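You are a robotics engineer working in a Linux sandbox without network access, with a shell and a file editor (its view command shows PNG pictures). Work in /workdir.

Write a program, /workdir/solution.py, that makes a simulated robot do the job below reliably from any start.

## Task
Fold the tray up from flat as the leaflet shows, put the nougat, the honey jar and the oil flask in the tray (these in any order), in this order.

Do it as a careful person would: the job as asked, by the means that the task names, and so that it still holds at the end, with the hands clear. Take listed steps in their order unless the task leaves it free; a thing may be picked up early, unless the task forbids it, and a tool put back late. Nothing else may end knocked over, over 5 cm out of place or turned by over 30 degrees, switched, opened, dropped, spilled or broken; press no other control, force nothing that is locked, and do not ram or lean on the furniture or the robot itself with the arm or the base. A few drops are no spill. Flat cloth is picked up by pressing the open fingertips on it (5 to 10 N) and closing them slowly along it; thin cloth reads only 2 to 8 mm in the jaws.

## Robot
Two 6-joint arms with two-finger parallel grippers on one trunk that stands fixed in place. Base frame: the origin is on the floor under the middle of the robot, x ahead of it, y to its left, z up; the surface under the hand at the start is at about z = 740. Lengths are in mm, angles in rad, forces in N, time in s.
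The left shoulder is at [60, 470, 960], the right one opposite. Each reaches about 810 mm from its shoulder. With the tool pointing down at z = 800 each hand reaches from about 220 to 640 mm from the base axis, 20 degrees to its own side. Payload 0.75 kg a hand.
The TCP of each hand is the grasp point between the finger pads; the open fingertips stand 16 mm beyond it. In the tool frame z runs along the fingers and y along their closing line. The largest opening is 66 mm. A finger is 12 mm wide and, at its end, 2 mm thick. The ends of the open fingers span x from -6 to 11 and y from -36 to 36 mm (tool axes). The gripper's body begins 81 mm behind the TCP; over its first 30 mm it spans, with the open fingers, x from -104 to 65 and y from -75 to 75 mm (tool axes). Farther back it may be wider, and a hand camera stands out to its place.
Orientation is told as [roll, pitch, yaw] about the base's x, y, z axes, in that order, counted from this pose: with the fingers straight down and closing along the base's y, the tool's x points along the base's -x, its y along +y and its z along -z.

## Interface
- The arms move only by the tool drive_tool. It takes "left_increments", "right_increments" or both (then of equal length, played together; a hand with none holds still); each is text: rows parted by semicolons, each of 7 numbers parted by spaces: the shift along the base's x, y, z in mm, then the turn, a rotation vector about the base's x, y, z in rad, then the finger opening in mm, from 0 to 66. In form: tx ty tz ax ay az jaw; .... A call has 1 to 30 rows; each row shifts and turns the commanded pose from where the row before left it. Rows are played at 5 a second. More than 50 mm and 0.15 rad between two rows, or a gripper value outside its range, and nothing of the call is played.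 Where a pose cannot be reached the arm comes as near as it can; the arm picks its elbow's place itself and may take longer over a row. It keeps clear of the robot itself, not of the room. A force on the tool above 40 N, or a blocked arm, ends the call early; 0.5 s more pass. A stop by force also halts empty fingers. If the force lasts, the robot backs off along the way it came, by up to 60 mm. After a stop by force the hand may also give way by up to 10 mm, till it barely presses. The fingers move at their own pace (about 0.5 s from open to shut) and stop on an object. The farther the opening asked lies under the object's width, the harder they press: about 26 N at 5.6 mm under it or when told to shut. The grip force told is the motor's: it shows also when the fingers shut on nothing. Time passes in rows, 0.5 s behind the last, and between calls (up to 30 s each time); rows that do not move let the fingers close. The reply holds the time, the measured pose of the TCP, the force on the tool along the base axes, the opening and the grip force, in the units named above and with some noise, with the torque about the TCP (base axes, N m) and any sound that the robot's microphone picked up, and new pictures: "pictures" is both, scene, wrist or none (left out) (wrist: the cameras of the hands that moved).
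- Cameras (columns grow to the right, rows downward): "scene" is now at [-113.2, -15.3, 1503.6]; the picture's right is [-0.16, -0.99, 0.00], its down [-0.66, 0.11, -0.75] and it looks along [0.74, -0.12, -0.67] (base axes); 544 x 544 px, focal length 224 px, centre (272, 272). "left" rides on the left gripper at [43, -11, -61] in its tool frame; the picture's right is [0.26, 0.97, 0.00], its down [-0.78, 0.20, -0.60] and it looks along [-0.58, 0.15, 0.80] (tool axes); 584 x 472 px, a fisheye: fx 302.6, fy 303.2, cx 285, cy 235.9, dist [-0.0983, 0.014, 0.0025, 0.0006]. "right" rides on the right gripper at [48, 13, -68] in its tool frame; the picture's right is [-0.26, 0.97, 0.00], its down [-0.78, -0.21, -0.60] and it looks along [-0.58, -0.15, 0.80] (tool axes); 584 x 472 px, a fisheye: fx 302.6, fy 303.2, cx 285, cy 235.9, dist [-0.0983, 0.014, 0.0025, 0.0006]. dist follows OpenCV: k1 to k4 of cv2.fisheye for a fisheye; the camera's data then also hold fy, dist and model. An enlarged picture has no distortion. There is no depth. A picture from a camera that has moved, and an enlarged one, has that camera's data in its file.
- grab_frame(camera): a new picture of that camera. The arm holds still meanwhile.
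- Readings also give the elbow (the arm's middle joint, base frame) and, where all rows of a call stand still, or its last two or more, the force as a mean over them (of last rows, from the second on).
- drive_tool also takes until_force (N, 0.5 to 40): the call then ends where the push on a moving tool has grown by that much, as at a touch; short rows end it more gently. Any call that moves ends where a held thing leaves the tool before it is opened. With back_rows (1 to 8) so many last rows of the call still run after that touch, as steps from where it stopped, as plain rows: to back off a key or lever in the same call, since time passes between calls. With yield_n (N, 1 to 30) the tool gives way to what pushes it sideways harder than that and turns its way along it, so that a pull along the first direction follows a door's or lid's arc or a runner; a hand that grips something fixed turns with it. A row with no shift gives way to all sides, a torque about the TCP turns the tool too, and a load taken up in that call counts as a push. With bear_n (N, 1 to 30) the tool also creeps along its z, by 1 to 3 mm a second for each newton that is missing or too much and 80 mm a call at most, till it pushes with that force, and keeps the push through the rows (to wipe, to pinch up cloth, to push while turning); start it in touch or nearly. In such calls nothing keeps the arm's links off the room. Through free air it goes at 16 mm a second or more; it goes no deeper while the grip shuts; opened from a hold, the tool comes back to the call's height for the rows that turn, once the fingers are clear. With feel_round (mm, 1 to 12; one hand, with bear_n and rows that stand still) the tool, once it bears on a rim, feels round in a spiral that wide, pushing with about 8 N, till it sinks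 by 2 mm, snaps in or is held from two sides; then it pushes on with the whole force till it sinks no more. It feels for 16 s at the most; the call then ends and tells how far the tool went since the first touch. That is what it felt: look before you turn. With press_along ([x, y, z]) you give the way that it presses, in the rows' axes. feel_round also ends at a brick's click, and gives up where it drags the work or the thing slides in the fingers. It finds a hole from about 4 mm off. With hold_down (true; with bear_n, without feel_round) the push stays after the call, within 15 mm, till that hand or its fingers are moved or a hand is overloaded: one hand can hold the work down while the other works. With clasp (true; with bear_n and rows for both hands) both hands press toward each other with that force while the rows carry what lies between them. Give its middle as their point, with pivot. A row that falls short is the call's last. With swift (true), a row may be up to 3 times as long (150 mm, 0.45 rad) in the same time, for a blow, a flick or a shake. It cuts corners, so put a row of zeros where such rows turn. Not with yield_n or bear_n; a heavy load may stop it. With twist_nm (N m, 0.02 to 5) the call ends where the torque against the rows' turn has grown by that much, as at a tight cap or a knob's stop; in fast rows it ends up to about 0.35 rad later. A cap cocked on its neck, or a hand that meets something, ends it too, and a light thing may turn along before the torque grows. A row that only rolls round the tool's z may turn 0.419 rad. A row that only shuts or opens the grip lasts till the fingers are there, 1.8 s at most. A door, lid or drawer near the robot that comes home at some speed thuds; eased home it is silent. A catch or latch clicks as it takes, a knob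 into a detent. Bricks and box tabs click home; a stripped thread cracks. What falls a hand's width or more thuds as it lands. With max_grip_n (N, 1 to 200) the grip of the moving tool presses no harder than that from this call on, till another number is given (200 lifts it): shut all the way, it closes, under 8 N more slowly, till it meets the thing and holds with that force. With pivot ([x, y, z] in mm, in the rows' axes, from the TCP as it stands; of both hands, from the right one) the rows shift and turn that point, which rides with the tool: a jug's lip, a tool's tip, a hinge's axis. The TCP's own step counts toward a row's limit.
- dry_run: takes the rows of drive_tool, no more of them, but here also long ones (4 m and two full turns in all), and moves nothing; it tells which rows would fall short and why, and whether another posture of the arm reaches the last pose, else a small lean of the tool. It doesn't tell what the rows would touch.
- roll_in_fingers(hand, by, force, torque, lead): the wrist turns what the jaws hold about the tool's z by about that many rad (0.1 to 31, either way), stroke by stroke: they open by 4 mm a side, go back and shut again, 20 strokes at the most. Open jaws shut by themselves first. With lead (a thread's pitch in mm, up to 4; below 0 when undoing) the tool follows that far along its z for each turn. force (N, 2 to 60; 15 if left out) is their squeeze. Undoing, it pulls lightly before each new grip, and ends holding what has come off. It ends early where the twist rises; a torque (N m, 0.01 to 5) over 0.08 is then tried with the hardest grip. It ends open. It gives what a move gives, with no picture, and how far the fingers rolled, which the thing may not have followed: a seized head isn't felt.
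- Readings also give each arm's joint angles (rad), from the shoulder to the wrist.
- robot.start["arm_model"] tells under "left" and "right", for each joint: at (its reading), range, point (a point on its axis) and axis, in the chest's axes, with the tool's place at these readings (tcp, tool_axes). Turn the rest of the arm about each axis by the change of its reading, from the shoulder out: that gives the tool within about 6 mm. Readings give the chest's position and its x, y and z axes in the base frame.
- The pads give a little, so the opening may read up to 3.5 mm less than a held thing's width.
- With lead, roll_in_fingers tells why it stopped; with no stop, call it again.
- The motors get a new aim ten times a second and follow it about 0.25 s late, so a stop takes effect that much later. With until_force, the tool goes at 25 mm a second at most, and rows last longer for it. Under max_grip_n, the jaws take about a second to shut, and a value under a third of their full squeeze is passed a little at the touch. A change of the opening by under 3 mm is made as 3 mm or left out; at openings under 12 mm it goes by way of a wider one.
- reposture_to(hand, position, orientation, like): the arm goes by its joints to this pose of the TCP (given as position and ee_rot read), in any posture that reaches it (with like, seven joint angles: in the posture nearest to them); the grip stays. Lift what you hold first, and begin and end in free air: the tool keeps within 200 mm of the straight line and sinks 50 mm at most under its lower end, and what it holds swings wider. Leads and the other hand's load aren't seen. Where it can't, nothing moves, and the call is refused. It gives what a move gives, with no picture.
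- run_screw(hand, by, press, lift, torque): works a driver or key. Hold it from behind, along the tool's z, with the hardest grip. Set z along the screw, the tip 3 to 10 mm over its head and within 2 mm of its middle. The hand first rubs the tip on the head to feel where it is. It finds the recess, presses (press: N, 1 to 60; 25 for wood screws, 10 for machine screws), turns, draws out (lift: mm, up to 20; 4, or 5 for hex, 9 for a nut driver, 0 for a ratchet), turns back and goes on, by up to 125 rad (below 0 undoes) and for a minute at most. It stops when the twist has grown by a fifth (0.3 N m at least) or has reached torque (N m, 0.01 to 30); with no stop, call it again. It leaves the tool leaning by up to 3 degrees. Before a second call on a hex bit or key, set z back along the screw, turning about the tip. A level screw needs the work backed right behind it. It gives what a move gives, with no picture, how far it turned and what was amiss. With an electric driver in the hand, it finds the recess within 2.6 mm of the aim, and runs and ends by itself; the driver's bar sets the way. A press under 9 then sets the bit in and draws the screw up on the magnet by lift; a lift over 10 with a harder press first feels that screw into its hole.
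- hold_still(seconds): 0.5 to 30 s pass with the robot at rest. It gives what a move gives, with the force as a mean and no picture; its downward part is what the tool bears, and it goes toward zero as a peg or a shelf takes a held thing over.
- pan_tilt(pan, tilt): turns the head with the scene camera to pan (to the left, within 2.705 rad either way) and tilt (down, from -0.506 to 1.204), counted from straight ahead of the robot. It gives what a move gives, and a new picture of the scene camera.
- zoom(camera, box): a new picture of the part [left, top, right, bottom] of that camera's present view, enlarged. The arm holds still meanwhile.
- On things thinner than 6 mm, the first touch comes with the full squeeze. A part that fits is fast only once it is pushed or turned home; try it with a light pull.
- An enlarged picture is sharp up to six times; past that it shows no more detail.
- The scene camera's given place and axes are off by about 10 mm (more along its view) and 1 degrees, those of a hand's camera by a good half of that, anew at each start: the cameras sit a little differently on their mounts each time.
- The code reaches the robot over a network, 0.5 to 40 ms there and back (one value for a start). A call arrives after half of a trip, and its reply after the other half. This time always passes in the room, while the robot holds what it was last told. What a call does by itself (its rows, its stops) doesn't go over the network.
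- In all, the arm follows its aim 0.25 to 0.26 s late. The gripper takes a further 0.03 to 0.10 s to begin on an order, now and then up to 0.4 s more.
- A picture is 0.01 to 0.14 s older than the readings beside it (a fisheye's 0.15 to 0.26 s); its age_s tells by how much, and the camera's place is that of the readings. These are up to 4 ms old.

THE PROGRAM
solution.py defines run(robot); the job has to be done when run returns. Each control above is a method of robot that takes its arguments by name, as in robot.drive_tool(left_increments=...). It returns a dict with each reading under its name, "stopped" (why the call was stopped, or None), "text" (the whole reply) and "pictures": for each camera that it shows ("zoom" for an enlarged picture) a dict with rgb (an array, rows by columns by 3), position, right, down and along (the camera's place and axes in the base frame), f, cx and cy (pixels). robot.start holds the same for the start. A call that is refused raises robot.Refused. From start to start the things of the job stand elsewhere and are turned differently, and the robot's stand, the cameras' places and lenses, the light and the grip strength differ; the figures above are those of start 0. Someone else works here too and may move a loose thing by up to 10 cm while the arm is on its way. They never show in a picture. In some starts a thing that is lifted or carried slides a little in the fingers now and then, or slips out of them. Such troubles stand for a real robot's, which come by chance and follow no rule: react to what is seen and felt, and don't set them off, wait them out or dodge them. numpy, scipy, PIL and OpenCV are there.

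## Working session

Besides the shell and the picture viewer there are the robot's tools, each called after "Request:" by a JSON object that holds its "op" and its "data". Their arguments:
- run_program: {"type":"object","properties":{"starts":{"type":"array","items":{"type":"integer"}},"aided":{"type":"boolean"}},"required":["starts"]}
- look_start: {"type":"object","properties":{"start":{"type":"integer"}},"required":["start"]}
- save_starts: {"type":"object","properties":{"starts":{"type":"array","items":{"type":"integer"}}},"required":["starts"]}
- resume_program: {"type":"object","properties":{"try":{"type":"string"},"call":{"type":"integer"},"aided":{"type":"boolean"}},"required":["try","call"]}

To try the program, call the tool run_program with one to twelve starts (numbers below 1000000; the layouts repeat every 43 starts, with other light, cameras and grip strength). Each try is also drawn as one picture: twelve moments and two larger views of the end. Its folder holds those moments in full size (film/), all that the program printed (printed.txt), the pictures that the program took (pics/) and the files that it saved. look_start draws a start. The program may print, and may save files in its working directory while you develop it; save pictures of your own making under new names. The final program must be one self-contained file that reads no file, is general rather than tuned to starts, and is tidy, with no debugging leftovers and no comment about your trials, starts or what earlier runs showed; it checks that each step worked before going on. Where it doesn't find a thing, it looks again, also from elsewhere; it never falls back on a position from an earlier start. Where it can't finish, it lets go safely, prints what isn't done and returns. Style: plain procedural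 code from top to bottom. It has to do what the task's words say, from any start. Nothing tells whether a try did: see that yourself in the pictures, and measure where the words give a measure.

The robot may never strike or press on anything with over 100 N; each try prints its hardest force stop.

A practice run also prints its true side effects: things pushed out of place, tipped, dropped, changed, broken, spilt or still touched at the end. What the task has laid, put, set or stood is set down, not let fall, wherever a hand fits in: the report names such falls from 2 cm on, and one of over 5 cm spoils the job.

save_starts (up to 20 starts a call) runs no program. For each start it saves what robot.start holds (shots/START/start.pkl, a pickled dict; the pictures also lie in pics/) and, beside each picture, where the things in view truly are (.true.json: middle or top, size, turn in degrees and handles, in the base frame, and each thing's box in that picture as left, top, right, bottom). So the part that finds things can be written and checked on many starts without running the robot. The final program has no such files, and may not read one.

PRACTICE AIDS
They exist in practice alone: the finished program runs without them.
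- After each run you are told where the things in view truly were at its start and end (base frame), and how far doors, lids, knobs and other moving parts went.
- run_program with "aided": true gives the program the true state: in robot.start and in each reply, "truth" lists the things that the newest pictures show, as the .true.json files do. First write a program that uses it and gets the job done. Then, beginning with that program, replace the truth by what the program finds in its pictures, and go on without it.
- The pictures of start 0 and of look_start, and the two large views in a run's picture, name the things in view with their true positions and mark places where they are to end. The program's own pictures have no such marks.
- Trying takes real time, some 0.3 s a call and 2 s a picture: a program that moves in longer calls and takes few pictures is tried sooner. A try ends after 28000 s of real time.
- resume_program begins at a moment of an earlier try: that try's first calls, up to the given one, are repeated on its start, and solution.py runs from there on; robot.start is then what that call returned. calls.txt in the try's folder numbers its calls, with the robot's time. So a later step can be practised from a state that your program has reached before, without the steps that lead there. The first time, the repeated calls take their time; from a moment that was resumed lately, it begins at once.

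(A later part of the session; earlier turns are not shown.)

Request:
{"op": "run_program", "data": {"starts": [78,80,81,82,83,84,85,86,87,88,89,90]}}

```text
start 78: the program ran to its end; ended at 1148 s after 854 calls; force stops 0; side effects: none; picture: runs/124_start78/film.png
truly, at the start (base frame, mm): tray middle [451.0, -41.0, 741.0], turned -84.0 degrees; nougat middle [269.0, 322.0, 756.0], turned -133.0 degrees; tray inside top [455.0, -41.0, 743.0], turned -84.0 degrees; honey jar middle [561.0, 256.0, 772.0], turned -80.0 degrees; oil flask middle [514.0, -362.0, 803.0], turned 48.0 degrees; tray front wall middle [358.0, -51.0, 741.0], turned to 0.0 degrees (shut 90.0, open 0.0); tray right front ear middle [375.0, -195.0, 741.0], turned to 0.0 degrees (shut 90.0, open 0.0); tray right outer wall middle [466.0, -185.0, 741.0], turned to 0.0 degrees (shut 90.0, open 0.0); tray right wall top middle [469.0, -215.0, 741.0], turned to 0.0 degrees (shut 90.0, open 0.0); tray right inner wall middle [473.0, -244.0, 741.0], turned to 0.0 degrees (shut 90.0, open 0.0); tray left front ear middle [344.0, 93.0, 741.0], turned to 0.0 degrees (shut 90.0, open 0.0); tray left inner wall middle [429.0, 162.0, 741.0], turned to 0.0 degrees (shut 90.0, open 0.0); tray left wall top middle [432.0, 133.0, 741.0], turned to 0.0 degrees (shut 90.0, open 0.0); tray back wall middle [543.0, -31.0, 741.0], turned to 0.0 degrees (shut 90.0, open 0.0); tray right back ear middle [557.0, -175.0, 741.0], turned to 0.0 degrees (shut 90.0, open 0.0); tray left outer wall middle [435.0, 103.0, 741.0], turned to 0.0 degrees (shut 90.0, open 0.0)
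truly, at the end (base frame, mm): tray middle [380.0, 3.0, 741.0], turned -91.0 degrees; nougat middle [384.0, 65.0, 759.0], turned -87.0 degrees; tray inside top [384.0, 3.0, 743.0], turned -91.0 degrees; honey jar middle [384.0, -7.0, 775.0], turned -139.0 degrees; oil flask middle [381.0, -72.0, 806.0], turned 123.0 degrees; tray left wall top middle [381.0, 118.0, 795.0], turned to 84.2 degrees (shut 90.0, open 0.0); tray right wall top middle [379.0, -113.0, 795.0], turned to 84.8 degrees (shut 90.0, open 0.0); tray left front ear middle [344.0, 118.0, 767.0], turned to 89.6 degrees (shut 90.0, open 0.0); tray left outer wall middle [381.0, 121.0, 768.0], turned to 89.5 degrees (shut 90.0, open 0.0); tray left inner wall middle [381.0, 114.0, 769.0], turned to 95.0 degrees (shut 90.0, open 0.0); tray right outer wall middle [379.0, -116.0, 768.0], turned to 89.5 degrees (shut 90.0, open 0.0); tray right inner wall middle [379.0, -109.0, 769.0], turned to 94.4 degrees (shut 90.0, open 0.0)
truly, parts that move: tray front wall turns from 90 (shut) to 0 (open) degrees: 0 at the start, 0 to 142.6 on the way, 89.4 at the end; tray right front ear turns from 90 (shut) to 0 (open) degrees: 0 at the start, -18 to 148.6 on the way, 89.6 at the end; tray right outer wall turns from 90 (shut) to 0 (open) degrees: 0 at the start, -0.1 to 90.5 on the way, 89.5 at the end; tray right wall top turns from 90 (shut) to 0 (open) degrees: 0 at the start, 0 to 99.5 on the way, 84.8 at the end; tray right inner wall turns from 90 (shut) to 0 (open) degrees: 0 at the start, 0 to 111.6 on the way, 94.4 at the end; tray left front ear turns from 90 (shut) to 0 (open) degrees: 0 at the start, -18 to 150.4 on the way, 89.6 at the end; tray left inner wall turns from 90 (shut) to 0 (open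) degrees: 0 at the start, 0 to 113.4 on the way, 95 at the end; tray left wall top turns from 90 (shut) to 0 (open) degrees: 0 at the start, -0.1 to 98.3 on the way, 84.2 at the end
Done: the tray is folded, and the nougat, the honey jar and the oil flask are in it.

start 80: the program ran to its end; ended at 1056 s after 791 calls; force stops 0; side effects: none; picture: runs/124_start80/film.png
truly, at the start (base frame, mm): tray middle [365.0, -113.0, 741.0], turned -84.0 degrees; nougat middle [410.0, 248.0, 756.0], turned -34.0 degrees; tray inside top [369.0, -112.0, 743.0], turned -84.0 degrees; honey jar middle [374.0, 389.0, 772.0], turned -109.0 degrees; oil flask middle [579.0, -459.0, 803.0], turned 129.0 degrees; tray left wall top middle [346.0, 61.0, 741.0], turned to 0.0 degrees (shut 90.0, open 0.0); tray left inner wall middle [343.0, 90.0, 741.0], turned to 0.0 degrees (shut 90.0, open 0.0); tray left outer wall middle [349.0, 31.0, 741.0], turned to 0.0 degrees (shut 90.0, open 0.0); tray left front ear middle [258.0, 21.0, 741.0], turned to 0.0 degrees (shut 90.0, open 0.0); tray left back ear middle [440.0, 41.0, 741.0], turned to 0.0 degrees (shut 90.0, open 0.0); tray right outer wall middle [381.0, -257.0, 741.0], turned to 0.0 degrees (shut 90.0, open 0.0); tray right wall top middle [384.0, -287.0, 741.0], turned to 0.0 degrees (shut 90.0, open 0.0); tray right front ear middle [289.0, -267.0, 741.0], turned to 0.0 degrees (shut 90.0, open 0.0); tray right inner wall middle [387.0, -316.0, 741.0], turned to 0.0 degrees (shut 90.0, open 0.0); tray right back ear middle [472.0, -246.0, 741.0], turned to 0.0 degrees (shut 90.0, open 0.0); tray front wall middle [272.0, -123.0, 741.0], turned to 0.0 degrees (shut 90.0, open 0.0)
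truly, at the end (base frame, mm): tray middle [377.0, 8.0, 741.0], turned -88.0 degrees; nougat middle [379.0, 67.0, 759.0], turned -88.0 degrees; tray inside top [381.0, 8.0, 743.0], turned -88.0 degrees; honey jar middle [381.0, -3.0, 775.0], turned 177.0 degrees; oil flask middle [383.0, -69.0, 806.0], turned -139.0 degrees; tray left wall top middle [374.0, 123.0, 795.0], turned to 85.8 degrees (shut 90.0, open 0.0); tray right wall top middle [381.0, -108.0, 795.0], turned to 85.6 degrees (shut 90.0, open 0.0); tray left outer wall middle [374.0, 126.0, 768.0], turned to 89.5 degrees (shut 90.0, open 0.0); tray left front ear middle [336.0, 121.0, 767.0], turned to 89.6 degrees (shut 90.0, open 0.0); tray left inner wall middle [374.0, 119.0, 769.0], turned to 93.5 degrees (shut 90.0, open 0.0); tray right outer wall middle [381.0, -111.0, 768.0], turned to 89.5 degrees (shut 90.0, open 0.0); tray right inner wall middle [380.0, -104.0, 769.0], turned to 93.6 degrees (shut 90.0, open 0.0)
truly, parts that move: tray left wall top turns from 90 (shut) to 0 (open) degrees: 0 at the start, 0 to 99 on the way, 85.8 at the end; tray left inner wall turns from 90 (shut) to 0 (open) degrees: 0 at the start, 0 to 111.5 on the way, 93.5 at the end; tray left outer wall turns from 90 (shut) to 0 (open) degrees: 0 at the start, -0.1 to 90.8 on the way, 89.5 at the end; tray left front ear turns from 90 (shut) to 0 (open) degrees: 0 at the start, -14.1 to 149.4 on the way, 89.6 at the end; tray left back ear turns from 90 (shut) to 0 (open) degrees: 0 at the start, -0.1 to 149.2 on the way, 89.6 at the end; tray right outer wall turns from 90 (shut) to 0 (open) degrees: 0 at the start, -0.1 to 90.5 on the way, 89.5 at the end; tray right wall top turns from 90 (shut) to 0 (open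) degrees: 0 at the start, 0 to 99.6 on the way, 85.6 at the end; tray right front ear turns from 90 (shut) to 0 (open) degrees: 0 at the start, -14.1 to 150.3 on the way, 89.6 at the end
Done: the tray is folded, and the nougat, the honey jar and the oil flask are in it.

start 81: the program ran to its end; ended at 1118 s after 822 calls; force stops 0; side effects: none; picture: runs/124_start81/film.png
truly, at the start (base frame, mm): tray middle [416.0, 32.0, 741.0], turned -115.0 degrees; nougat middle [599.0, 178.0, 756.0], turned -4.0 degrees; tray inside top [419.0, 30.0, 743.0], turned -115.0 degrees; honey jar middle [472.0, 337.0, 772.0], turned -40.0 degrees; oil flask middle [415.0, -391.0, 803.0], turned 39.0 degrees; tray left front ear middle [393.0, 201.0, 741.0], turned to 0.0 degrees (shut 90.0, open 0.0); tray left inner wall middle [501.0, 217.0, 741.0], turned to 0.0 degrees (shut 90.0, open 0.0); tray left wall top middle [489.0, 190.0, 741.0], turned to 0.0 degrees (shut 90.0, open 0.0); tray left outer wall middle [477.0, 163.0, 741.0], turned to 0.0 degrees (shut 90.0, open 0.0); tray right outer wall middle [355.0, -100.0, 741.0], turned to 0.0 degrees (shut 90.0, open 0.0); tray right wall top middle [342.0, -127.0, 741.0], turned to 0.0 degrees (shut 90.0, open 0.0); tray right inner wall middle [330.0, -154.0, 741.0], turned to 0.0 degrees (shut 90.0, open 0.0); tray right front ear middle [271.0, -61.0, 741.0], turned to 0.0 degrees (shut 90.0, open 0.0); tray right back ear middle [438.0, -138.0, 741.0], turned to 0.0 degrees (shut 90.0, open 0.0); tray front wall middle [331.0, 71.0, 741.0], turned to 0.0 degrees (shut 90.0, open 0.0); tray left back ear middle [560.0, 124.0, 741.0], turned to -0.0 degrees (shut 90.0, open 0.0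)
truly, at the end (base frame, mm): tray middle [381.0, 0.0, 741.0], turned -90.0 degrees; nougat middle [384.0, 63.0, 759.0], turned -90.0 degrees; tray inside top [385.0, 0.0, 743.0], turned -90.0 degrees; honey jar middle [386.0, -11.0, 775.0], turned -114.0 degrees; oil flask middle [388.0, -73.0, 806.0], turned 114.0 degrees; tray left wall top middle [381.0, 115.0, 795.0], turned to 85.5 degrees (shut 90.0, open 0.0); tray right wall top middle [382.0, -115.0, 795.0], turned to 86.1 degrees (shut 90.0, open 0.0); tray left front ear middle [344.0, 115.0, 767.0], turned to 89.6 degrees (shut 90.0, open 0.0); tray left outer wall middle [381.0, 119.0, 768.0], turned to 89.5 degrees (shut 90.0, open 0.0); tray right outer wall middle [382.0, -118.0, 768.0], turned to 89.5 degrees (shut 90.0, open 0.0); tray left inner wall middle [381.0, 111.0, 769.0], turned to 93.7 degrees (shut 90.0, open 0.0); tray right inner wall middle [382.0, -111.0, 769.0], turned to 93.1 degrees (shut 90.0, open 0.0)
truly, parts that move: tray left front ear turns from 90 (shut) to 0 (open) degrees: 0 at the start, -18.9 to 149.2 on the way, 89.6 at the end; tray left inner wall turns from 90 (shut) to 0 (open) degrees: 0 at the start, 0 to 112.9 on the way, 93.7 at the end; tray left wall top turns from 90 (shut) to 0 (open) degrees: 0 at the start, -0.1 to 99.1 on the way, 85.5 at the end; tray left outer wall turns from 90 (shut) to 0 (open) degrees: 0 at the start, -0.1 to 90.6 on the way, 89.5 at the end; tray right outer wall turns from 90 (shut) to 0 (open) degrees: 0 at the start, -0.1 to 90.5 on the way, 89.5 at the end; tray right wall top turns from 90 (shut) to 0 (open) degrees: 0 at the start, -0.1 to 98.6 on the way, 86.1 at the end; tray right inner wall turns from 90 (shut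) to 0 (open) degrees: 0 at the start, 0 to 109.9 on the way, 93.1 at the end; tray right front ear turns from 90 (shut) to 0 (open) degrees: 0 at the start, -18.9 to 149 on the way, 89.6 at the end
Done: the tray is folded, and the nougat, the honey jar and the oil flask are in it.

start 82: the program ran to its end; ended at 1141 s after 836 calls; force stops 1, the hardest at 40 N; side effects: none; picture: runs/124_start82/film.png
truly, at the start (base frame, mm): tray middle [395.0, 2.0, 741.0], turned -93.0 degrees; nougat middle [403.0, 268.0, 756.0], turned 52.0 degrees; tray inside top [399.0, 2.0, 743.0], turned -93.0 degrees; honey jar middle [627.0, 324.0, 772.0], turned -4.0 degrees; oil flask middle [414.0, -357.0, 803.0], turned -158.0 degrees; tray right front ear middle [295.0, -137.0, 741.0], turned to 0.0 degrees (shut 90.0, open 0.0); tray right outer wall middle [386.0, -143.0, 741.0], turned to 0.0 degrees (shut 90.0, open 0.0); tray right wall top middle [385.0, -173.0, 741.0], turned to 0.0 degrees (shut 90.0, open 0.0); tray right inner wall middle [383.0, -202.0, 741.0], turned to 0.0 degrees (shut 90.0, open 0.0); tray left front ear middle [311.0, 151.0, 741.0], turned to 0.0 degrees (shut 90.0, open 0.0); tray front wall middle [302.0, 7.0, 741.0], turned to 0.0 degrees (shut 90.0, open 0.0); tray left outer wall middle [403.0, 147.0, 741.0], turned to 0.0 degrees (shut 90.0, open 0.0); tray left wall top middle [405.0, 177.0, 741.0], turned to 0.0 degrees (shut 90.0, open 0.0); tray right back ear middle [478.0, -148.0, 741.0], turned to 0.0 degrees (shut 90.0, open 0.0); tray left inner wall middle [406.0, 206.0, 741.0], turned to 0.0 degrees (shut 90.0, open 0.0); tray back wall middle [488.0, -3.0, 741.0], turned to 0.0 degrees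 (shut 90.0, open 0.0)
truly, at the end (base frame, mm): tray middle [383.0, -3.0, 741.0], turned -92.0 degrees; nougat middle [386.0, 58.0, 759.0], turned -90.0 degrees; tray inside top [387.0, -3.0, 743.0], turned -92.0 degrees; honey jar middle [384.0, -16.0, 775.0], turned -80.0 degrees; oil flask middle [379.0, -78.0, 806.0], turned -84.0 degrees; tray left wall top middle [387.0, 113.0, 795.0], turned to 84.6 degrees (shut 90.0, open 0.0); tray right wall top middle [378.0, -118.0, 795.0], turned to 85.7 degrees (shut 90.0, open 0.0); tray left front ear middle [350.0, 114.0, 767.0], turned to 89.6 degrees (shut 90.0, open 0.0); tray left outer wall middle [387.0, 116.0, 768.0], turned to 89.5 degrees (shut 90.0, open 0.0); tray left inner wall middle [387.0, 109.0, 769.0], turned to 94.6 degrees (shut 90.0, open 0.0); tray right outer wall middle [378.0, -121.0, 768.0], turned to 89.5 degrees (shut 90.0, open 0.0); tray right inner wall middle [379.0, -114.0, 769.0], turned to 93.5 degrees (shut 90.0, open 0.0)
truly, parts that move: tray right front ear turns from 90 (shut) to 0 (open) degrees: 0 at the start, -15.9 to 149 on the way, 89.6 at the end; tray right outer wall turns from 90 (shut) to 0 (open) degrees: 0 at the start, -0.1 to 90.5 on the way, 89.5 at the end; tray right wall top turns from 90 (shut) to 0 (open) degrees: 0 at the start, -0.1 to 99 on the way, 85.7 at the end; tray right inner wall turns from 90 (shut) to 0 (open) degrees: 0 at the start, 0 to 108.6 on the way, 93.5 at the end; tray left front ear turns from 90 (shut) to 0 (open) degrees: 0 at the start, -15.9 to 148.4 on the way, 89.6 at the end; tray front wall turns from 90 (shut) to 0 (open) degrees: 0 at the start, 0 to 141.9 on the way, 89.4 at the end; tray left outer wall turns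 from 90 (shut) to 0 (open) degrees: 0 at the start, -0.1 to 90.6 on the way, 89.5 at the end; tray left wall top turns from 90 (shut) to 0 (open) degrees: 0 at the start, 0 to 98.5 on the way, 84.6 at the end
Done: the tray is folded, and the nougat, the honey jar and the oil flask are in it.

start 83: the program ran to its end; ended at 1079 s after 793 calls; force stops 0; side effects: none; picture: runs/124_start83/film.png
truly, at the start (base frame, mm): tray middle [436.0, 61.0, 741.0], turned -88.0 degrees; nougat middle [321.0, 303.0, 756.0], turned -78.0 degrees; tray inside top [440.0, 61.0, 743.0], turned -88.0 degrees; honey jar middle [637.0, 284.0, 772.0], turned -160.0 degrees; oil flask middle [419.0, -390.0, 803.0], turned 113.0 degrees; tray right front ear middle [350.0, -87.0, 741.0], turned to 0.0 degrees (shut 90.0, open 0.0); tray left front ear middle [338.0, 202.0, 741.0], turned to 0.0 degrees (shut 90.0, open 0.0); tray left outer wall middle [430.0, 206.0, 741.0], turned to 0.0 degrees (shut 90.0, open 0.0); tray left wall top middle [429.0, 236.0, 741.0], turned to 0.0 degrees (shut 90.0, open 0.0); tray right outer wall middle [441.0, -84.0, 741.0], turned to 0.0 degrees (shut 90.0, open 0.0); tray right wall top middle [442.0, -114.0, 741.0], turned to 0.0 degrees (shut 90.0, open 0.0); tray left inner wall middle [428.0, 265.0, 741.0], turned to 0.0 degrees (shut 90.0, open 0.0); tray right inner wall middle [444.0, -143.0, 741.0], turned to 0.0 degrees (shut 90.0, open 0.0); tray front wall middle [342.0, 58.0, 741.0], turned to 0.0 degrees (shut 90.0, open 0.0); tray left back ear middle [522.0, 209.0, 741.0], turned to 0.0 degrees (shut 90.0, open 0.0); tray right back ear middle [533.0, -80.0, 741.0], turned to 0.0 degrees (shut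 90.0, open 0.0)
truly, at the end (base frame, mm): tray middle [372.0, -15.0, 741.0], turned -94.0 degrees; nougat middle [381.0, 46.0, 759.0], turned -94.0 degrees; tray inside top [376.0, -16.0, 743.0], turned -94.0 degrees; honey jar middle [376.0, -29.0, 775.0], turned 121.0 degrees; oil flask middle [370.0, -88.0, 806.0], turned -175.0 degrees; tray right wall top middle [364.0, -130.0, 795.0], turned to 85.8 degrees (shut 90.0, open 0.0); tray left wall top middle [381.0, 100.0, 795.0], turned to 85.6 degrees (shut 90.0, open 0.0); tray right outer wall middle [364.0, -134.0, 768.0], turned to 89.5 degrees (shut 90.0, open 0.0); tray right inner wall middle [364.0, -126.0, 769.0], turned to 93.4 degrees (shut 90.0, open 0.0); tray left front ear middle [344.0, 102.0, 767.0], turned to 89.6 degrees (shut 90.0, open 0.0); tray left outer wall middle [381.0, 103.0, 768.0], turned to 89.5 degrees (shut 90.0, open 0.0); tray left inner wall middle [381.0, 96.0, 769.0], turned to 93.6 degrees (shut 90.0, open 0.0)
truly, parts that move: tray right front ear turns from 90 (shut) to 0 (open) degrees: 0 at the start, -20.1 to 148.8 on the way, 89.6 at the end; tray left front ear turns from 90 (shut) to 0 (open) degrees: 0 at the start, -20.1 to 149.4 on the way, 89.6 at the end; tray left outer wall turns from 90 (shut) to 0 (open) degrees: 0 at the start, -0.1 to 90.6 on the way, 89.5 at the end; tray left wall top turns from 90 (shut) to 0 (open) degrees: 0 at the start, 0 to 98.5 on the way, 85.6 at the end; tray right outer wall turns from 90 (shut) to 0 (open) degrees: 0 at the start, -0.1 to 90.5 on the way, 89.5 at the end; tray right wall top turns from 90 (shut) to 0 (open) degrees: 0 at the start, -0.1 to 98.5 on the way, 85.8 at the end; tray left inner wall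 turns from 90 (shut) to 0 (open) degrees: 0 at the start, 0 to 110.8 on the way, 93.6 at the end; tray right inner wall turns from 90 (shut) to 0 (open) degrees: 0 at the start, 0 to 108.7 on the way, 93.4 at the end
Done: the tray is folded, and the nougat, the honey jar and the oil flask are in it.

start 84: the program ran to its end; ended at 1155 s after 844 calls; force stops 2, the hardest at 40 N; side effects: none; picture: runs/124_start84/film.png
truly, at the start (base frame, mm): tray middle [368.0, 17.0, 741.0], turned -94.0 degrees; nougat middle [475.0, 340.0, 756.0], turned 113.0 degrees; tray inside top [372.0, 17.0, 743.0], turned -94.0 degrees; honey jar middle [323.0, 288.0, 772.0], turned -82.0 degrees; oil flask middle [415.0, -387.0, 803.0], turned -152.0 degrees; tray left inner wall middle [382.0, 221.0, 741.0], turned to 0.0 degrees (shut 90.0, open 0.0); tray left wall top middle [380.0, 192.0, 741.0], turned to 0.0 degrees (shut 90.0, open 0.0); tray left outer wall middle [378.0, 162.0, 741.0], turned to 0.0 degrees (shut 90.0, open 0.0); tray right outer wall middle [358.0, -127.0, 741.0], turned to 0.0 degrees (shut 90.0, open 0.0); tray right wall top middle [356.0, -157.0, 741.0], turned to 0.0 degrees (shut 90.0, open 0.0); tray left back ear middle [469.0, 155.0, 741.0], turned to 0.0 degrees (shut 90.0, open 0.0); tray right front ear middle [267.0, -121.0, 741.0], turned to 0.0 degrees (shut 90.0, open 0.0); tray left front ear middle [286.0, 168.0, 741.0], turned to 0.0 degrees (shut 90.0, open 0.0); tray right inner wall middle [354.0, -186.0, 741.0], turned to 0.0 degrees (shut 90.0, open 0.0); tray right back ear middle [450.0, -133.0, 741.0], turned to 0.0 degrees (shut 90.0, open 0.0); tray front wall middle [275.0, 24.0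, 741.0], turned to 0.0 degrees (shut 90.0, open 0.0)
truly, at the end (base frame, mm): tray middle [382.0, 1.0, 741.0], turned -90.0 degrees; nougat middle [385.0, 64.0, 759.0], turned 90.0 degrees; tray inside top [386.0, 1.0, 743.0], turned -90.0 degrees; honey jar middle [386.0, -14.0, 775.0], turned -142.0 degrees; oil flask middle [383.0, -73.0, 806.0], turned -78.0 degrees; tray left wall top middle [383.0, 116.0, 795.0], turned to 85.7 degrees (shut 90.0, open 0.0); tray right wall top middle [381.0, -115.0, 795.0], turned to 85.9 degrees (shut 90.0, open 0.0); tray left front ear middle [346.0, 116.0, 767.0], turned to 89.6 degrees (shut 90.0, open 0.0); tray left outer wall middle [383.0, 119.0, 768.0], turned to 89.5 degrees (shut 90.0, open 0.0); tray left inner wall middle [383.0, 112.0, 769.0], turned to 93.5 degrees (shut 90.0, open 0.0); tray right outer wall middle [381.0, -118.0, 768.0], turned to 89.5 degrees (shut 90.0, open 0.0); tray right inner wall middle [381.0, -111.0, 769.0], turned to 93.3 degrees (shut 90.0, open 0.0)
truly, parts that move: tray left inner wall turns from 90 (shut) to 0 (open) degrees: 0 at the start, 0 to 112.6 on the way, 93.5 at the end; tray left wall top turns from 90 (shut) to 0 (open) degrees: 0 at the start, -0.1 to 99.1 on the way, 85.7 at the end; tray left outer wall turns from 90 (shut) to 0 (open) degrees: 0 at the start, -0.1 to 90.6 on the way, 89.5 at the end; tray right outer wall turns from 90 (shut) to 0 (open) degrees: 0 at the start, -0.1 to 90.5 on the way, 89.5 at the end; tray right wall top turns from 90 (shut) to 0 (open) degrees: 0 at the start, -0.1 to 98.5 on the way, 85.9 at the end; tray left back ear turns from 90 (shut) to 0 (open) degrees: 0 at the start, -1.7 to 148.5 on the way, 89.6 at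 the end; tray right front ear turns from 90 (shut) to 0 (open) degrees: 0 at the start, -19.7 to 148.8 on the way, 89.6 at the end; tray left front ear turns from 90 (shut) to 0 (open) degrees: 0 at the start, -19.7 to 148.9 on the way, 89.6 at the end
Done: the tray is folded, and the nougat, the honey jar and the oil flask are in it.

start 85: the program ran to its end; ended at 1112 s after 850 calls; force stops 2, the hardest at 42 N; side effects: none; picture: runs/124_start85/film.png
truly, at the start (base frame, mm): tray middle [402.0, -27.0, 741.0], turned -94.0 degrees; nougat middle [320.0, 302.0, 756.0], turned -46.0 degrees; tray inside top [406.0, -27.0, 743.0], turned -94.0 degrees; honey jar middle [538.0, 267.0, 772.0], turned 112.0 degrees; oil flask middle [624.0, -328.0, 803.0], turned -20.0 degrees; tray right outer wall middle [393.0, -172.0, 741.0], turned to 0.0 degrees (shut 90.0, open 0.0); tray right wall top middle [391.0, -202.0, 741.0], turned to 0.0 degrees (shut 90.0, open 0.0); tray right inner wall middle [389.0, -231.0, 741.0], turned to 0.0 degrees (shut 90.0, open 0.0); tray right front ear middle [301.0, -165.0, 741.0], turned to 0.0 degrees (shut 90.0, open 0.0); tray left inner wall middle [416.0, 177.0, 741.0], turned to 0.0 degrees (shut 90.0, open 0.0); tray left wall top middle [414.0, 147.0, 741.0], turned to 0.0 degrees (shut 90.0, open 0.0); tray right back ear middle [484.0, -177.0, 741.0], turned to 0.0 degrees (shut 90.0, open 0.0); tray left outer wall middle [412.0, 117.0, 741.0], turned to 0.0 degrees (shut 90.0, open 0.0); tray left front ear middle [320.0, 123.0, 741.0], turned to 0.0 degrees (shut 90.0, open 0.0); tray left back ear middle [503.0, 111.0, 741.0], turned to 0.0 degrees (shut 90.0, open 0.0);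 tray front wall middle [309.0, -21.0, 741.0], turned to 0.0 degrees (shut 90.0, open 0.0)
truly, at the end (base frame, mm): tray middle [391.0, -9.0, 741.0], turned -90.0 degrees; nougat middle [393.0, 55.0, 759.0], turned -90.0 degrees; tray inside top [395.0, -9.0, 743.0], turned -90.0 degrees; honey jar middle [395.0, -20.0, 775.0], turned 53.0 degrees; oil flask middle [395.0, -85.0, 806.0], turned 55.0 degrees; tray right wall top middle [391.0, -125.0, 795.0], turned to 85.1 degrees (shut 90.0, open 0.0); tray left wall top middle [392.0, 106.0, 795.0], turned to 86.0 degrees (shut 90.0, open 0.0); tray left front ear middle [354.0, 106.0, 767.0], turned to 89.6 degrees (shut 90.0, open 0.0); tray right outer wall middle [391.0, -128.0, 768.0], turned to 89.5 degrees (shut 90.0, open 0.0); tray left outer wall middle [392.0, 109.0, 768.0], turned to 89.5 degrees (shut 90.0, open 0.0); tray right inner wall middle [391.0, -121.0, 769.0], turned to 94.1 degrees (shut 90.0, open 0.0); tray left inner wall middle [392.0, 102.0, 769.0], turned to 93.2 degrees (shut 90.0, open 0.0)
truly, parts that move: tray right outer wall turns from 90 (shut) to 0 (open) degrees: 0 at the start, -0.1 to 90.5 on the way, 89.5 at the end; tray right wall top turns from 90 (shut) to 0 (open) degrees: 0 at the start, 0 to 99.7 on the way, 85.1 at the end; tray right inner wall turns from 90 (shut) to 0 (open) degrees: 0 at the start, 0 to 110.4 on the way, 94.1 at the end; tray right front ear turns from 90 (shut) to 0 (open) degrees: 0 at the start, -16 to 150.1 on the way, 89.6 at the end; tray left inner wall turns from 90 (shut) to 0 (open) degrees: 0 at the start, 0 to 120.3 on the way, 93.2 at the end; tray left wall top turns from 90 (shut) to 0 (open) degrees: 0 at the start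, -1.3 to 89.5 on the way, 86 at the end; tray right back ear turns from 90 (shut) to 0 (open) degrees: 0 at the start, 0 to 147.9 on the way, 89.6 at the end; tray left outer wall turns from 90 (shut) to 0 (open) degrees: 0 at the start, -0.1 to 90.6 on the way, 89.5 at the end
Done: the tray is folded, and the nougat, the honey jar and the oil flask are in it.

start 86: the program ran to its end; ended at 1098 s after 807 calls; force stops 0; side effects: none; picture: runs/124_start86/film.png
truly, at the start (base frame, mm): tray middle [376.0, -76.0, 741.0], turned 94.0 degrees; nougat middle [436.0, 253.0, 756.0], turned -86.0 degrees; tray inside top [372.0, -76.0, 743.0], turned 94.0 degrees; honey jar middle [325.0, 243.0, 772.0], turned 64.0 degrees; oil flask middle [496.0, -496.0, 803.0], turned -166.0 degrees; tray right wall top middle [363.0, 98.0, 741.0], turned to 0.0 degrees (shut 90.0, open 0.0); tray right outer wall middle [365.0, 69.0, 741.0], turned to 0.0 degrees (shut 90.0, open 0.0); tray right inner wall middle [361.0, 128.0, 741.0], turned to 0.0 degrees (shut 90.0, open 0.0); tray right back ear middle [274.0, 62.0, 741.0], turned to 0.0 degrees (shut 90.0, open 0.0); tray right front ear middle [457.0, 75.0, 741.0], turned to 0.0 degrees (shut 90.0, open 0.0); tray left outer wall middle [386.0, -221.0, 741.0], turned to 0.0 degrees (shut 90.0, open 0.0); tray left wall top middle [388.0, -250.0, 741.0], turned to 0.0 degrees (shut 90.0, open 0.0); tray left back ear middle [294.0, -227.0, 741.0], turned to 0.0 degrees (shut 90.0, open 0.0); tray left inner wall middle [390.0, -280.0, 741.0], turned to 0.0 degrees (shut 90.0, open 0.0); tray back wall middle [283.0, -83.0, 741.0], turned to 0.0 degrees (shut 90.0, open 0.0); tray left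 front ear middle [477.0, -214.0, 741.0], turned to 0.0 degrees (shut 90.0, open 0.0)
truly, at the end (base frame, mm): tray middle [373.0, 1.0, 741.0], turned 91.0 degrees; nougat middle [374.0, 64.0, 759.0], turned -89.0 degrees; tray inside top [369.0, 1.0, 743.0], turned 91.0 degrees; honey jar middle [376.0, -11.0, 775.0], turned 19.0 degrees; oil flask middle [377.0, -70.0, 806.0], turned -78.0 degrees; tray left wall top middle [375.0, -114.0, 795.0], turned to 84.7 degrees (shut 90.0, open 0.0); tray right wall top middle [371.0, 117.0, 795.0], turned to 84.5 degrees (shut 90.0, open 0.0); tray left outer wall middle [375.0, -117.0, 768.0], turned to 89.5 degrees (shut 90.0, open 0.0); tray right outer wall middle [371.0, 120.0, 768.0], turned to 89.5 degrees (shut 90.0, open 0.0); tray right back ear middle [334.0, 116.0, 767.0], turned to 89.6 degrees (shut 90.0, open 0.0); tray left inner wall middle [375.0, -110.0, 769.0], turned to 94.5 degrees (shut 90.0, open 0.0); tray right inner wall middle [371.0, 113.0, 769.0], turned to 94.7 degrees (shut 90.0, open 0.0)
truly, parts that move: tray right wall top turns from 90 (shut) to 0 (open) degrees: 0 at the start, 0 to 98.7 on the way, 84.5 at the end; tray right outer wall turns from 90 (shut) to 0 (open) degrees: 0 at the start, -0.1 to 90.5 on the way, 89.5 at the end; tray right inner wall turns from 90 (shut) to 0 (open) degrees: 0 at the start, 0 to 110.2 on the way, 94.7 at the end; tray right back ear turns from 90 (shut) to 0 (open) degrees: 0 at the start, -21.2 to 148.6 on the way, 89.6 at the end; tray right front ear turns from 90 (shut) to 0 (open) degrees: 0 at the start, -0.1 to 148.5 on the way, 89.6 at the end; tray left outer wall turns from 90 (shut) to 0 (open) degrees: 0 at the start, -0.1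 to 90.5 on the way, 89.5 at the end; tray left wall top turns from 90 (shut) to 0 (open) degrees: 0 at the start, 0 to 99.6 on the way, 84.7 at the end; tray left back ear turns from 90 (shut) to 0 (open) degrees: 0 at the start, -21.2 to 150.6 on the way, 89.6 at the end
Done: the tray is folded, and the nougat, the honey jar and the oil flask are in it.

start 87: the program ran to its end; ended at 1130 s after 847 calls; force stops 0; side effects: none; picture: runs/124_start87/film.png
truly, at the start (base frame, mm): tray middle [428.0, -88.0, 741.0], turned -65.0 degrees; nougat middle [311.0, 354.0, 756.0], turned -144.0 degrees; tray inside top [432.0, -86.0, 743.0], turned -65.0 degrees; honey jar middle [383.0, 219.0, 772.0], turned 110.0 degrees; oil flask middle [512.0, -384.0, 803.0], turned 175.0 degrees; tray left inner wall middle [341.0, 97.0, 741.0], turned to 0.0 degrees (shut 90.0, open 0.0); tray left wall top middle [353.0, 70.0, 741.0], turned to 0.0 degrees (shut 90.0, open 0.0); tray left outer wall middle [366.0, 43.0, 741.0], turned to 0.0 degrees (shut 90.0, open 0.0); tray left front ear middle [283.0, 3.0, 741.0], turned to 0.0 degrees (shut 90.0, open 0.0); tray left back ear middle [449.0, 82.0, 741.0], turned to 0.0 degrees (shut 90.0, open 0.0); tray front wall middle [344.0, -128.0, 741.0], turned to 0.0 degrees (shut 90.0, open 0.0); tray back wall middle [512.0, -48.0, 741.0], turned to 0.0 degrees (shut 90.0, open 0.0); tray right front ear middle [407.0, -258.0, 741.0], turned to 0.0 degrees (shut 90.0, open 0.0); tray right outer wall middle [490.0, -219.0, 741.0], turned to 0.0 degrees (shut 90.0, open 0.0); tray right wall top middle [503.0, -246.0, 741.0], turned to 0.0 degrees (shut 90.0, open 0.0); tray right back ear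 middle [573.0, -179.0, 741.0], turned to 0.0 degrees (shut 90.0, open 0.0)
truly, at the end (base frame, mm): tray middle [384.0, -8.0, 741.0], turned -89.0 degrees; nougat middle [383.0, 52.0, 759.0], turned 91.0 degrees; tray inside top [388.0, -8.0, 743.0], turned -89.0 degrees; honey jar middle [387.0, -22.0, 775.0], turned 62.0 degrees; oil flask middle [387.0, -80.0, 806.0], turned -109.0 degrees; tray right wall top middle [386.0, -123.0, 795.0], turned to 86.8 degrees (shut 90.0, open 0.0); tray left wall top middle [382.0, 108.0, 795.0], turned to 84.1 degrees (shut 90.0, open 0.0); tray right outer wall middle [386.0, -126.0, 768.0], turned to 89.5 degrees (shut 90.0, open 0.0); tray right inner wall middle [386.0, -119.0, 769.0], turned to 92.4 degrees (shut 90.0, open 0.0); tray left outer wall middle [382.0, 111.0, 768.0], turned to 89.5 degrees (shut 90.0, open 0.0); tray left inner wall middle [382.0, 104.0, 769.0], turned to 95.1 degrees (shut 90.0, open 0.0)
truly, parts that move: tray left inner wall turns from 90 (shut) to 0 (open) degrees: 0 at the start, -0.1 to 112 on the way, 95.1 at the end; tray left wall top turns from 90 (shut) to 0 (open) degrees: 0 at the start, -0.6 to 98.4 on the way, 84.1 at the end; tray left outer wall turns from 90 (shut) to 0 (open) degrees: 0 at the start, -0.1 to 90.6 on the way, 89.5 at the end; tray left front ear turns from 90 (shut) to 0 (open) degrees: 0 at the start, -20 to 149.1 on the way, 89.6 at the end; tray left back ear turns from 90 (shut) to 0 (open) degrees: 0 at the start, -0.2 to 148.2 on the way, 89.6 at the end; tray front wall turns from 90 (shut) to 0 (open) degrees: 0 at the start, 0 to 143.3 on the way, 89.4 at the end; tray back wall turns from 90 (shut) to 0 (open) degrees: 0 at the start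, 0 to 130.6 on the way, 90 at the end; tray right front ear turns from 90 (shut) to 0 (open) degrees: 0 at the start, -20 to 148.4 on the way, 89.6 at the end
Done: the tray is folded, and the nougat, the honey jar and the oil flask are in it.

start 88: the program ran to its end; ended at 1121 s after 824 calls; force stops 0; side effects: none; picture: runs/124_start88/film.png
truly, at the start (base frame, mm): tray middle [307.0, -103.0, 741.0], turned -84.0 degrees; nougat middle [436.0, 121.0, 756.0], turned -123.0 degrees; tray inside top [311.0, -102.0, 743.0], turned -84.0 degrees; honey jar middle [333.0, 256.0, 772.0], turned 166.0 degrees; oil flask middle [440.0, -323.0, 803.0], turned -95.0 degrees; tray left wall top middle [289.0, 71.0, 741.0], turned to 0.0 degrees (shut 90.0, open 0.0); tray left outer wall middle [292.0, 41.0, 741.0], turned to 0.0 degrees (shut 90.0, open 0.0); tray left inner wall middle [286.0, 100.0, 741.0], turned to 0.0 degrees (shut 90.0, open 0.0); tray right outer wall middle [322.0, -247.0, 741.0], turned to 0.0 degrees (shut 90.0, open 0.0); tray front wall middle [214.0, -112.0, 741.0], turned to 0.0 degrees (shut 90.0, open 0.0); tray back wall middle [399.0, -93.0, 741.0], turned to 0.0 degrees (shut 90.0, open 0.0); tray left front ear middle [201.0, 32.0, 741.0], turned to 0.0 degrees (shut 90.0, open 0.0); tray left back ear middle [383.0, 50.0, 741.0], turned to 0.0 degrees (shut 90.0, open 0.0); tray right wall top middle [325.0, -277.0, 741.0], turned to 0.0 degrees (shut 90.0, open 0.0); tray right front ear middle [230.0, -256.0, 741.0], turned to 0.0 degrees (shut 90.0, open 0.0); tray right back ear middle [413.0, -237.0, 741.0], turned to 0.0 degrees (shut 90.0, open 0.0)
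truly, at the end (base frame, mm): tray middle [377.0, -23.0, 741.0], turned -88.0 degrees; nougat middle [377.0, 39.0, 759.0], turned -88.0 degrees; tray inside top [381.0, -23.0, 743.0], turned -88.0 degrees; honey jar middle [379.0, -37.0, 775.0], turned 123.0 degrees; oil flask middle [381.0, -95.0, 806.0], turned -18.0 degrees; tray right wall top middle [380.0, -138.0, 795.0], turned to 85.6 degrees (shut 90.0, open 0.0); tray left wall top middle [374.0, 93.0, 795.0], turned to 86.2 degrees (shut 90.0, open 0.0); tray right outer wall middle [380.0, -141.0, 768.0], turned to 89.5 degrees (shut 90.0, open 0.0); tray right inner wall middle [380.0, -134.0, 769.0], turned to 93.6 degrees (shut 90.0, open 0.0); tray left outer wall middle [374.0, 96.0, 768.0], turned to 89.5 degrees (shut 90.0, open 0.0); tray left inner wall middle [374.0, 89.0, 769.0], turned to 93.0 degrees (shut 90.0, open 0.0)
truly, parts that move: tray left wall top turns from 90 (shut) to 0 (open) degrees: 0 at the start, 0 to 98.2 on the way, 86.2 at the end; tray left outer wall turns from 90 (shut) to 0 (open) degrees: 0 at the start, -0.1 to 90.5 on the way, 89.5 at the end; tray left inner wall turns from 90 (shut) to 0 (open) degrees: 0 at the start, 0 to 110.1 on the way, 93 at the end; tray right outer wall turns from 90 (shut) to 0 (open) degrees: 0 at the start, -0.1 to 90.5 on the way, 89.5 at the end; tray front wall turns from 90 (shut) to 0 (open) degrees: 0 at the start, 0 to 144.4 on the way, 90 at the end; tray back wall turns from 90 (shut) to 0 (open) degrees: 0 at the start, 0 to 131.5 on the way, 89.8 at the end; tray left front ear turns from 90 (shut) to 0 (open) degrees: 0 at the start, -23.1 to 148.2 on the way, 89.6 at the end; tray left back ear turns from 90 (shut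) to 0 (open) degrees: 0 at the start, 0 to 148.9 on the way, 89.6 at the end
Done: the tray is folded, and the nougat, the honey jar and the oil flask are in it.

start 89: the program ran to its end; ended at 1116 s after 843 calls; force stops 0; side effects: none; picture: runs/124_start89/film.png
truly, at the start (base frame, mm): tray middle [253.0, -65.0, 741.0], turned 77.0 degrees; nougat middle [493.0, 203.0, 756.0], turned -52.0 degrees; tray inside top [249.0, -64.0, 743.0], turned 77.0 degrees; honey jar middle [410.0, 292.0, 772.0], turned -95.0 degrees; oil flask middle [276.0, -322.0, 803.0], turned 158.0 degrees; tray front wall middle [343.0, -86.0, 741.0], turned to 0.0 degrees (shut 90.0, open 0.0); tray left front ear middle [310.0, -227.0, 741.0], turned to 0.0 degrees (shut 90.0, open 0.0); tray right outer wall middle [285.0, 76.0, 741.0], turned to 0.0 degrees (shut 90.0, open 0.0); tray right wall top middle [292.0, 105.0, 741.0], turned to 0.0 degrees (shut 90.0, open 0.0); tray left outer wall middle [220.0, -207.0, 741.0], turned to 0.0 degrees (shut 90.0, open 0.0); tray right inner wall middle [298.0, 134.0, 741.0], turned to 0.0 degrees (shut 90.0, open 0.0); tray right back ear middle [195.0, 96.0, 741.0], turned to 0.0 degrees (shut 90.0, open 0.0); tray right front ear middle [374.0, 55.0, 741.0], turned to 0.0 degrees (shut 90.0, open 0.0); tray left wall top middle [214.0, -236.0, 741.0], turned to 0.0 degrees (shut 90.0, open 0.0); tray left inner wall middle [207.0, -264.0, 741.0], turned to 0.0 degrees (shut 90.0, open 0.0); tray back wall middle [162.0, -45.0, 741.0], turned to 0.0 degrees (shut 90.0, open 0.0)
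truly, at the end (base frame, mm): tray middle [358.0, -8.0, 741.0], turned 89.0 degrees; nougat middle [363.0, 54.0, 759.0], turned -92.0 degrees; tray inside top [354.0, -8.0, 743.0], turned 89.0 degrees; honey jar middle [363.0, -19.0, 775.0], turned -157.0 degrees; oil flask middle [361.0, -80.0, 806.0], turned -145.0 degrees; tray left wall top middle [356.0, -123.0, 795.0], turned to 84.4 degrees (shut 90.0, open 0.0); tray right wall top middle [360.0, 107.0, 795.0], turned to 85.7 degrees (shut 90.0, open 0.0); tray left outer wall middle [356.0, -126.0, 768.0], turned to 89.5 degrees (shut 90.0, open 0.0); tray left inner wall middle [356.0, -119.0, 769.0], turned to 94.8 degrees (shut 90.0, open 0.0); tray right outer wall middle [360.0, 111.0, 768.0], turned to 89.5 degrees (shut 90.0, open 0.0); tray right back ear middle [322.0, 108.0, 767.0], turned to 89.6 degrees (shut 90.0, open 0.0); tray right inner wall middle [360.0, 104.0, 769.0], turned to 93.5 degrees (shut 90.0, open 0.0)
truly, parts that move: tray front wall turns from 90 (shut) to 0 (open) degrees: 0 at the start, 0 to 131.2 on the way, 89.4 at the end; tray left front ear turns from 90 (shut) to 0 (open) degrees: 0 at the start, 0 to 148.5 on the way, 89.6 at the end; tray right outer wall turns from 90 (shut) to 0 (open) degrees: 0 at the start, -0.1 to 90.6 on the way, 89.5 at the end; tray right wall top turns from 90 (shut) to 0 (open) degrees: 0 at the start, 0 to 99.2 on the way, 85.7 at the end; tray left outer wall turns from 90 (shut) to 0 (open) degrees: 0 at the start, -0.1 to 90.6 on the way, 89.5 at the end; tray right inner wall turns from 90 (shut) to 0 (open) degrees: 0 at the start, 0 to 110.1 on the way, 93.5 at the end; tray right back ear turns from 90 (shut) to 0 (open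) degrees: 0 at the start, -25.1 to 151 on the way, 89.6 at the end; tray right front ear turns from 90 (shut) to 0 (open) degrees: 0 at the start, 0 to 148 on the way, 89.6 at the end
Done: the tray is folded, and the nougat, the honey jar and the oil flask are in it.

start 90: the program ran to its end; ended at 1151 s after 844 calls; force stops 0; side effects: none; picture: runs/124_start90/film.png
truly, at the start (base frame, mm): tray middle [423.0, -60.0, 741.0], turned 125.0 degrees; nougat middle [453.0, 253.0, 756.0], turned -143.0 degrees; tray inside top [420.0, -63.0, 743.0], turned 125.0 degrees; honey jar middle [347.0, 298.0, 772.0], turned 119.0 degrees; oil flask middle [359.0, -361.0, 803.0], turned 106.0 degrees; tray back wall middle [347.0, -114.0, 741.0], turned to 0.0 degrees (shut 90.0, open 0.0); tray right back ear middle [265.0, 6.0, 741.0], turned to 0.0 degrees (shut 90.0, open 0.0); tray left back ear middle [431.0, -231.0, 741.0], turned to 0.0 degrees (shut 90.0, open 0.0); tray right outer wall middle [340.0, 59.0, 741.0], turned to 0.0 degrees (shut 90.0, open 0.0); tray right inner wall middle [306.0, 107.0, 741.0], turned to 0.0 degrees (shut 90.0, open 0.0); tray right wall top middle [323.0, 83.0, 741.0], turned to 0.0 degrees (shut 90.0, open 0.0); tray left outer wall middle [506.0, -179.0, 741.0], turned to 0.0 degrees (shut 90.0, open 0.0); tray front wall middle [499.0, -7.0, 741.0], turned to 0.0 degrees (shut 90.0, open 0.0); tray left wall top middle [523.0, -204.0, 741.0], turned to 0.0 degrees (shut 90.0, open 0.0); tray right front ear middle [416.0, 111.0, 741.0], turned to 0.0 degrees (shut 90.0, open 0.0); tray left inner wall middle [540.0, -228.0, 741.0], turned to 0.0 degrees (shut 90.0, open 0.0)
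truly, at the end (base frame, mm): tray middle [381.0, -3.0, 741.0], turned 91.0 degrees; nougat middle [383.0, 56.0, 759.0], turned 91.0 degrees; tray inside top [377.0, -3.0, 743.0], turned 91.0 degrees; honey jar middle [385.0, -19.0, 775.0], turned 61.0 degrees; oil flask middle [384.0, -77.0, 806.0], turned -178.0 degrees; tray right wall top middle [380.0, 112.0, 795.0], turned to 86.1 degrees (shut 90.0, open 0.0); tray left wall top middle [383.0, -119.0, 795.0], turned to 85.7 degrees (shut 90.0, open 0.0); tray right back ear middle [342.0, 111.0, 767.0], turned to 89.6 degrees (shut 90.0, open 0.0); tray right outer wall middle [379.0, 115.0, 768.0], turned to 89.5 degrees (shut 90.0, open 0.0); tray right inner wall middle [380.0, 108.0, 769.0], turned to 93.1 degrees (shut 90.0, open 0.0); tray left outer wall middle [383.0, -122.0, 768.0], turned to 89.5 degrees (shut 90.0, open 0.0); tray left inner wall middle [383.0, -115.0, 769.0], turned to 93.5 degrees (shut 90.0, open 0.0)
truly, parts that move: tray back wall turns from 90 (shut) to 0 (open) degrees: 0 at the start, 0 to 144.5 on the way, 89.4 at the end; tray right back ear turns from 90 (shut) to 0 (open) degrees: 0 at the start, -23.2 to 148.4 on the way, 89.6 at the end; tray left back ear turns from 90 (shut) to 0 (open) degrees: 0 at the start, -23.2 to 151.3 on the way, 89.6 at the end; tray right outer wall turns from 90 (shut) to 0 (open) degrees: 0 at the start, -0.1 to 90.5 on the way, 89.5 at the end; tray right inner wall turns from 90 (shut) to 0 (open) degrees: 0 at the start, 0 to 114.9 on the way, 93.1 at the end; tray right wall top turns from 90 (shut) to 0 (open) degrees: 0 at the start, 0 to 98.9 on the way, 86.1 at the end; tray left outer wall turns from 90 (shut) to 0 (open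) degrees: 0 at the start, -0.1 to 90.5 on the way, 89.5 at the end; tray front wall turns from 90 (shut) to 0 (open) degrees: 0 at the start, 0 to 133.9 on the way, 89.8 at the end
Done: the tray is folded, and the nougat, the honey jar and the oil flask are in it.
```

```bash
cd /workdir && cmp solution.py old/final_124.py && echo same && wc -l solution.py && python3 -m py_compile solution.py && echo compiles && grep -nE "open\(|truth|pickle|imwrite|\.save\(" solution.py; ls runs | grep '^124' ; ls runs/124_start85
```

```text
same
1777 solution.py
compiles
124_start78
124_start80
124_start81
124_start82
124_start83
124_start84
124_start85
124_start86
124_start87
124_start88
124_start89
124_start90
calls.txt
film
film.png
pics
printed.txt
solution.py
```

View /workdir/runs/124_start85/film.png

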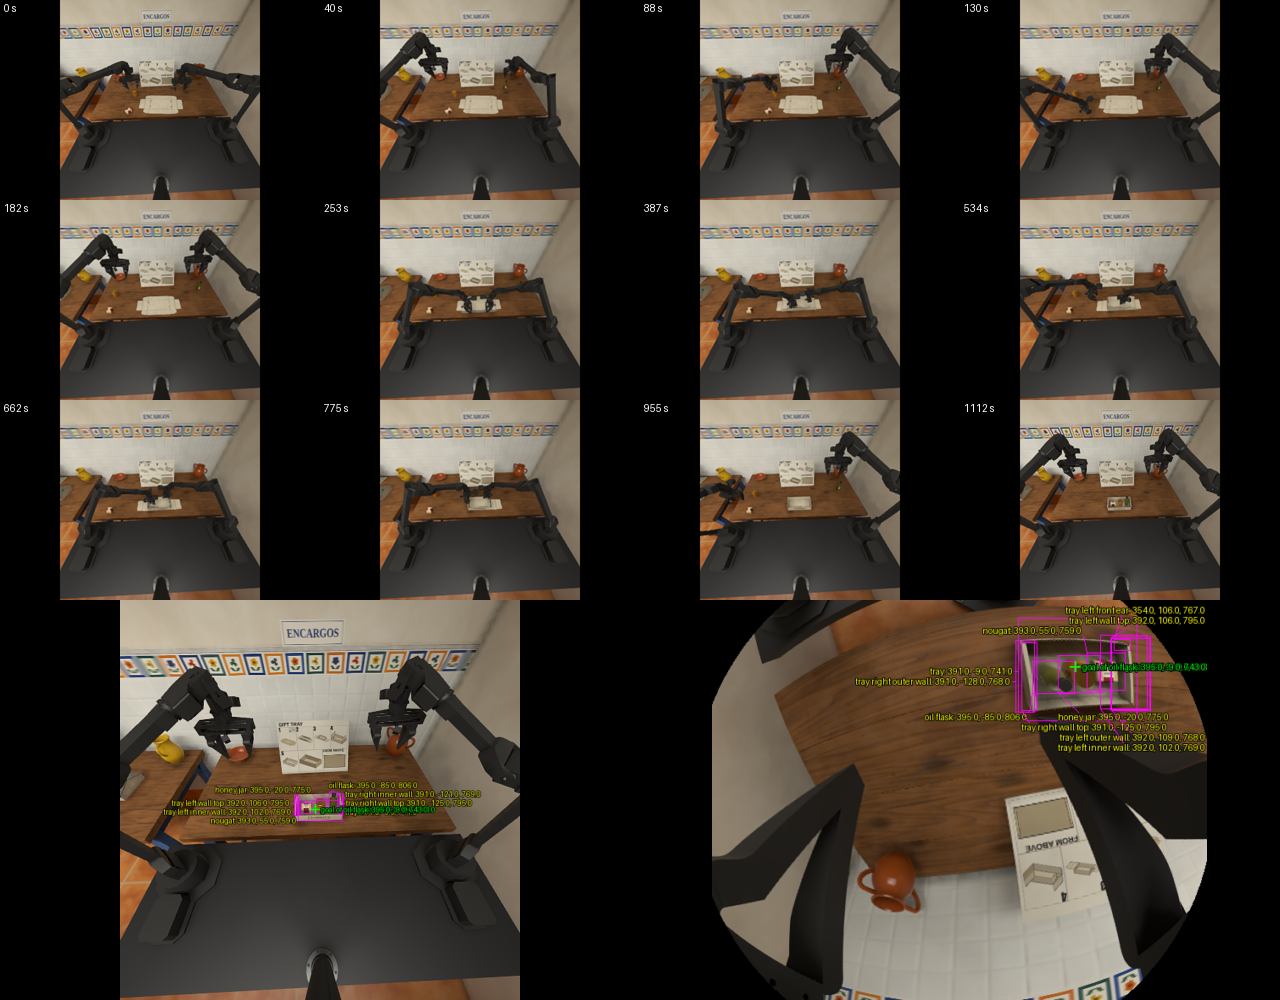

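```bash
cd /workdir && for d in runs/124_start*; do cmp -s $d/solution.py solution.py && s=same || s=DIFF; echo "== $d $s"; tail -n 3 $d/printed.txt; done
```

```text
== runs/124_start78 same
Done: the tray is folded, and the nougat, the honey jar and the oil flask are in it.
== runs/124_start80 same
Done: the tray is folded, and the nougat, the honey jar and the oil flask are in it.
== runs/124_start81 same
Done: the tray is folded, and the nougat, the honey jar and the oil flask are in it.
== runs/124_start82 same
Done: the tray is folded, and the nougat, the honey jar and the oil flask are in it.
== runs/124_start83 same
Done: the tray is folded, and the nougat, the honey jar and the oil flask are in it.
== runs/124_start84 same
Done: the tray is folded, and the nougat, the honey jar and the oil flask are in it.
== runs/124_start85 same
Done: the tray is folded, and the nougat, the honey jar and the oil flask are in it.
== runs/124_start86 same
Done: the tray is folded, and the nougat, the honey jar and the oil flask are in it.
== runs/124_start87 same
Done: the tray is folded, and the nougat, the honey jar and the oil flask are in it.
== runs/124_start88 same
Done: the tray is folded, and the nougat, the honey jar and the oil flask are in it.
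== runs/124_start89 same
Done: the tray is folded, and the nougat, the honey jar and the oil flask are in it.
== runs/124_start90 same
Done: the tray is folded, and the nougat, the honey jar and the oil flask are in it.
```

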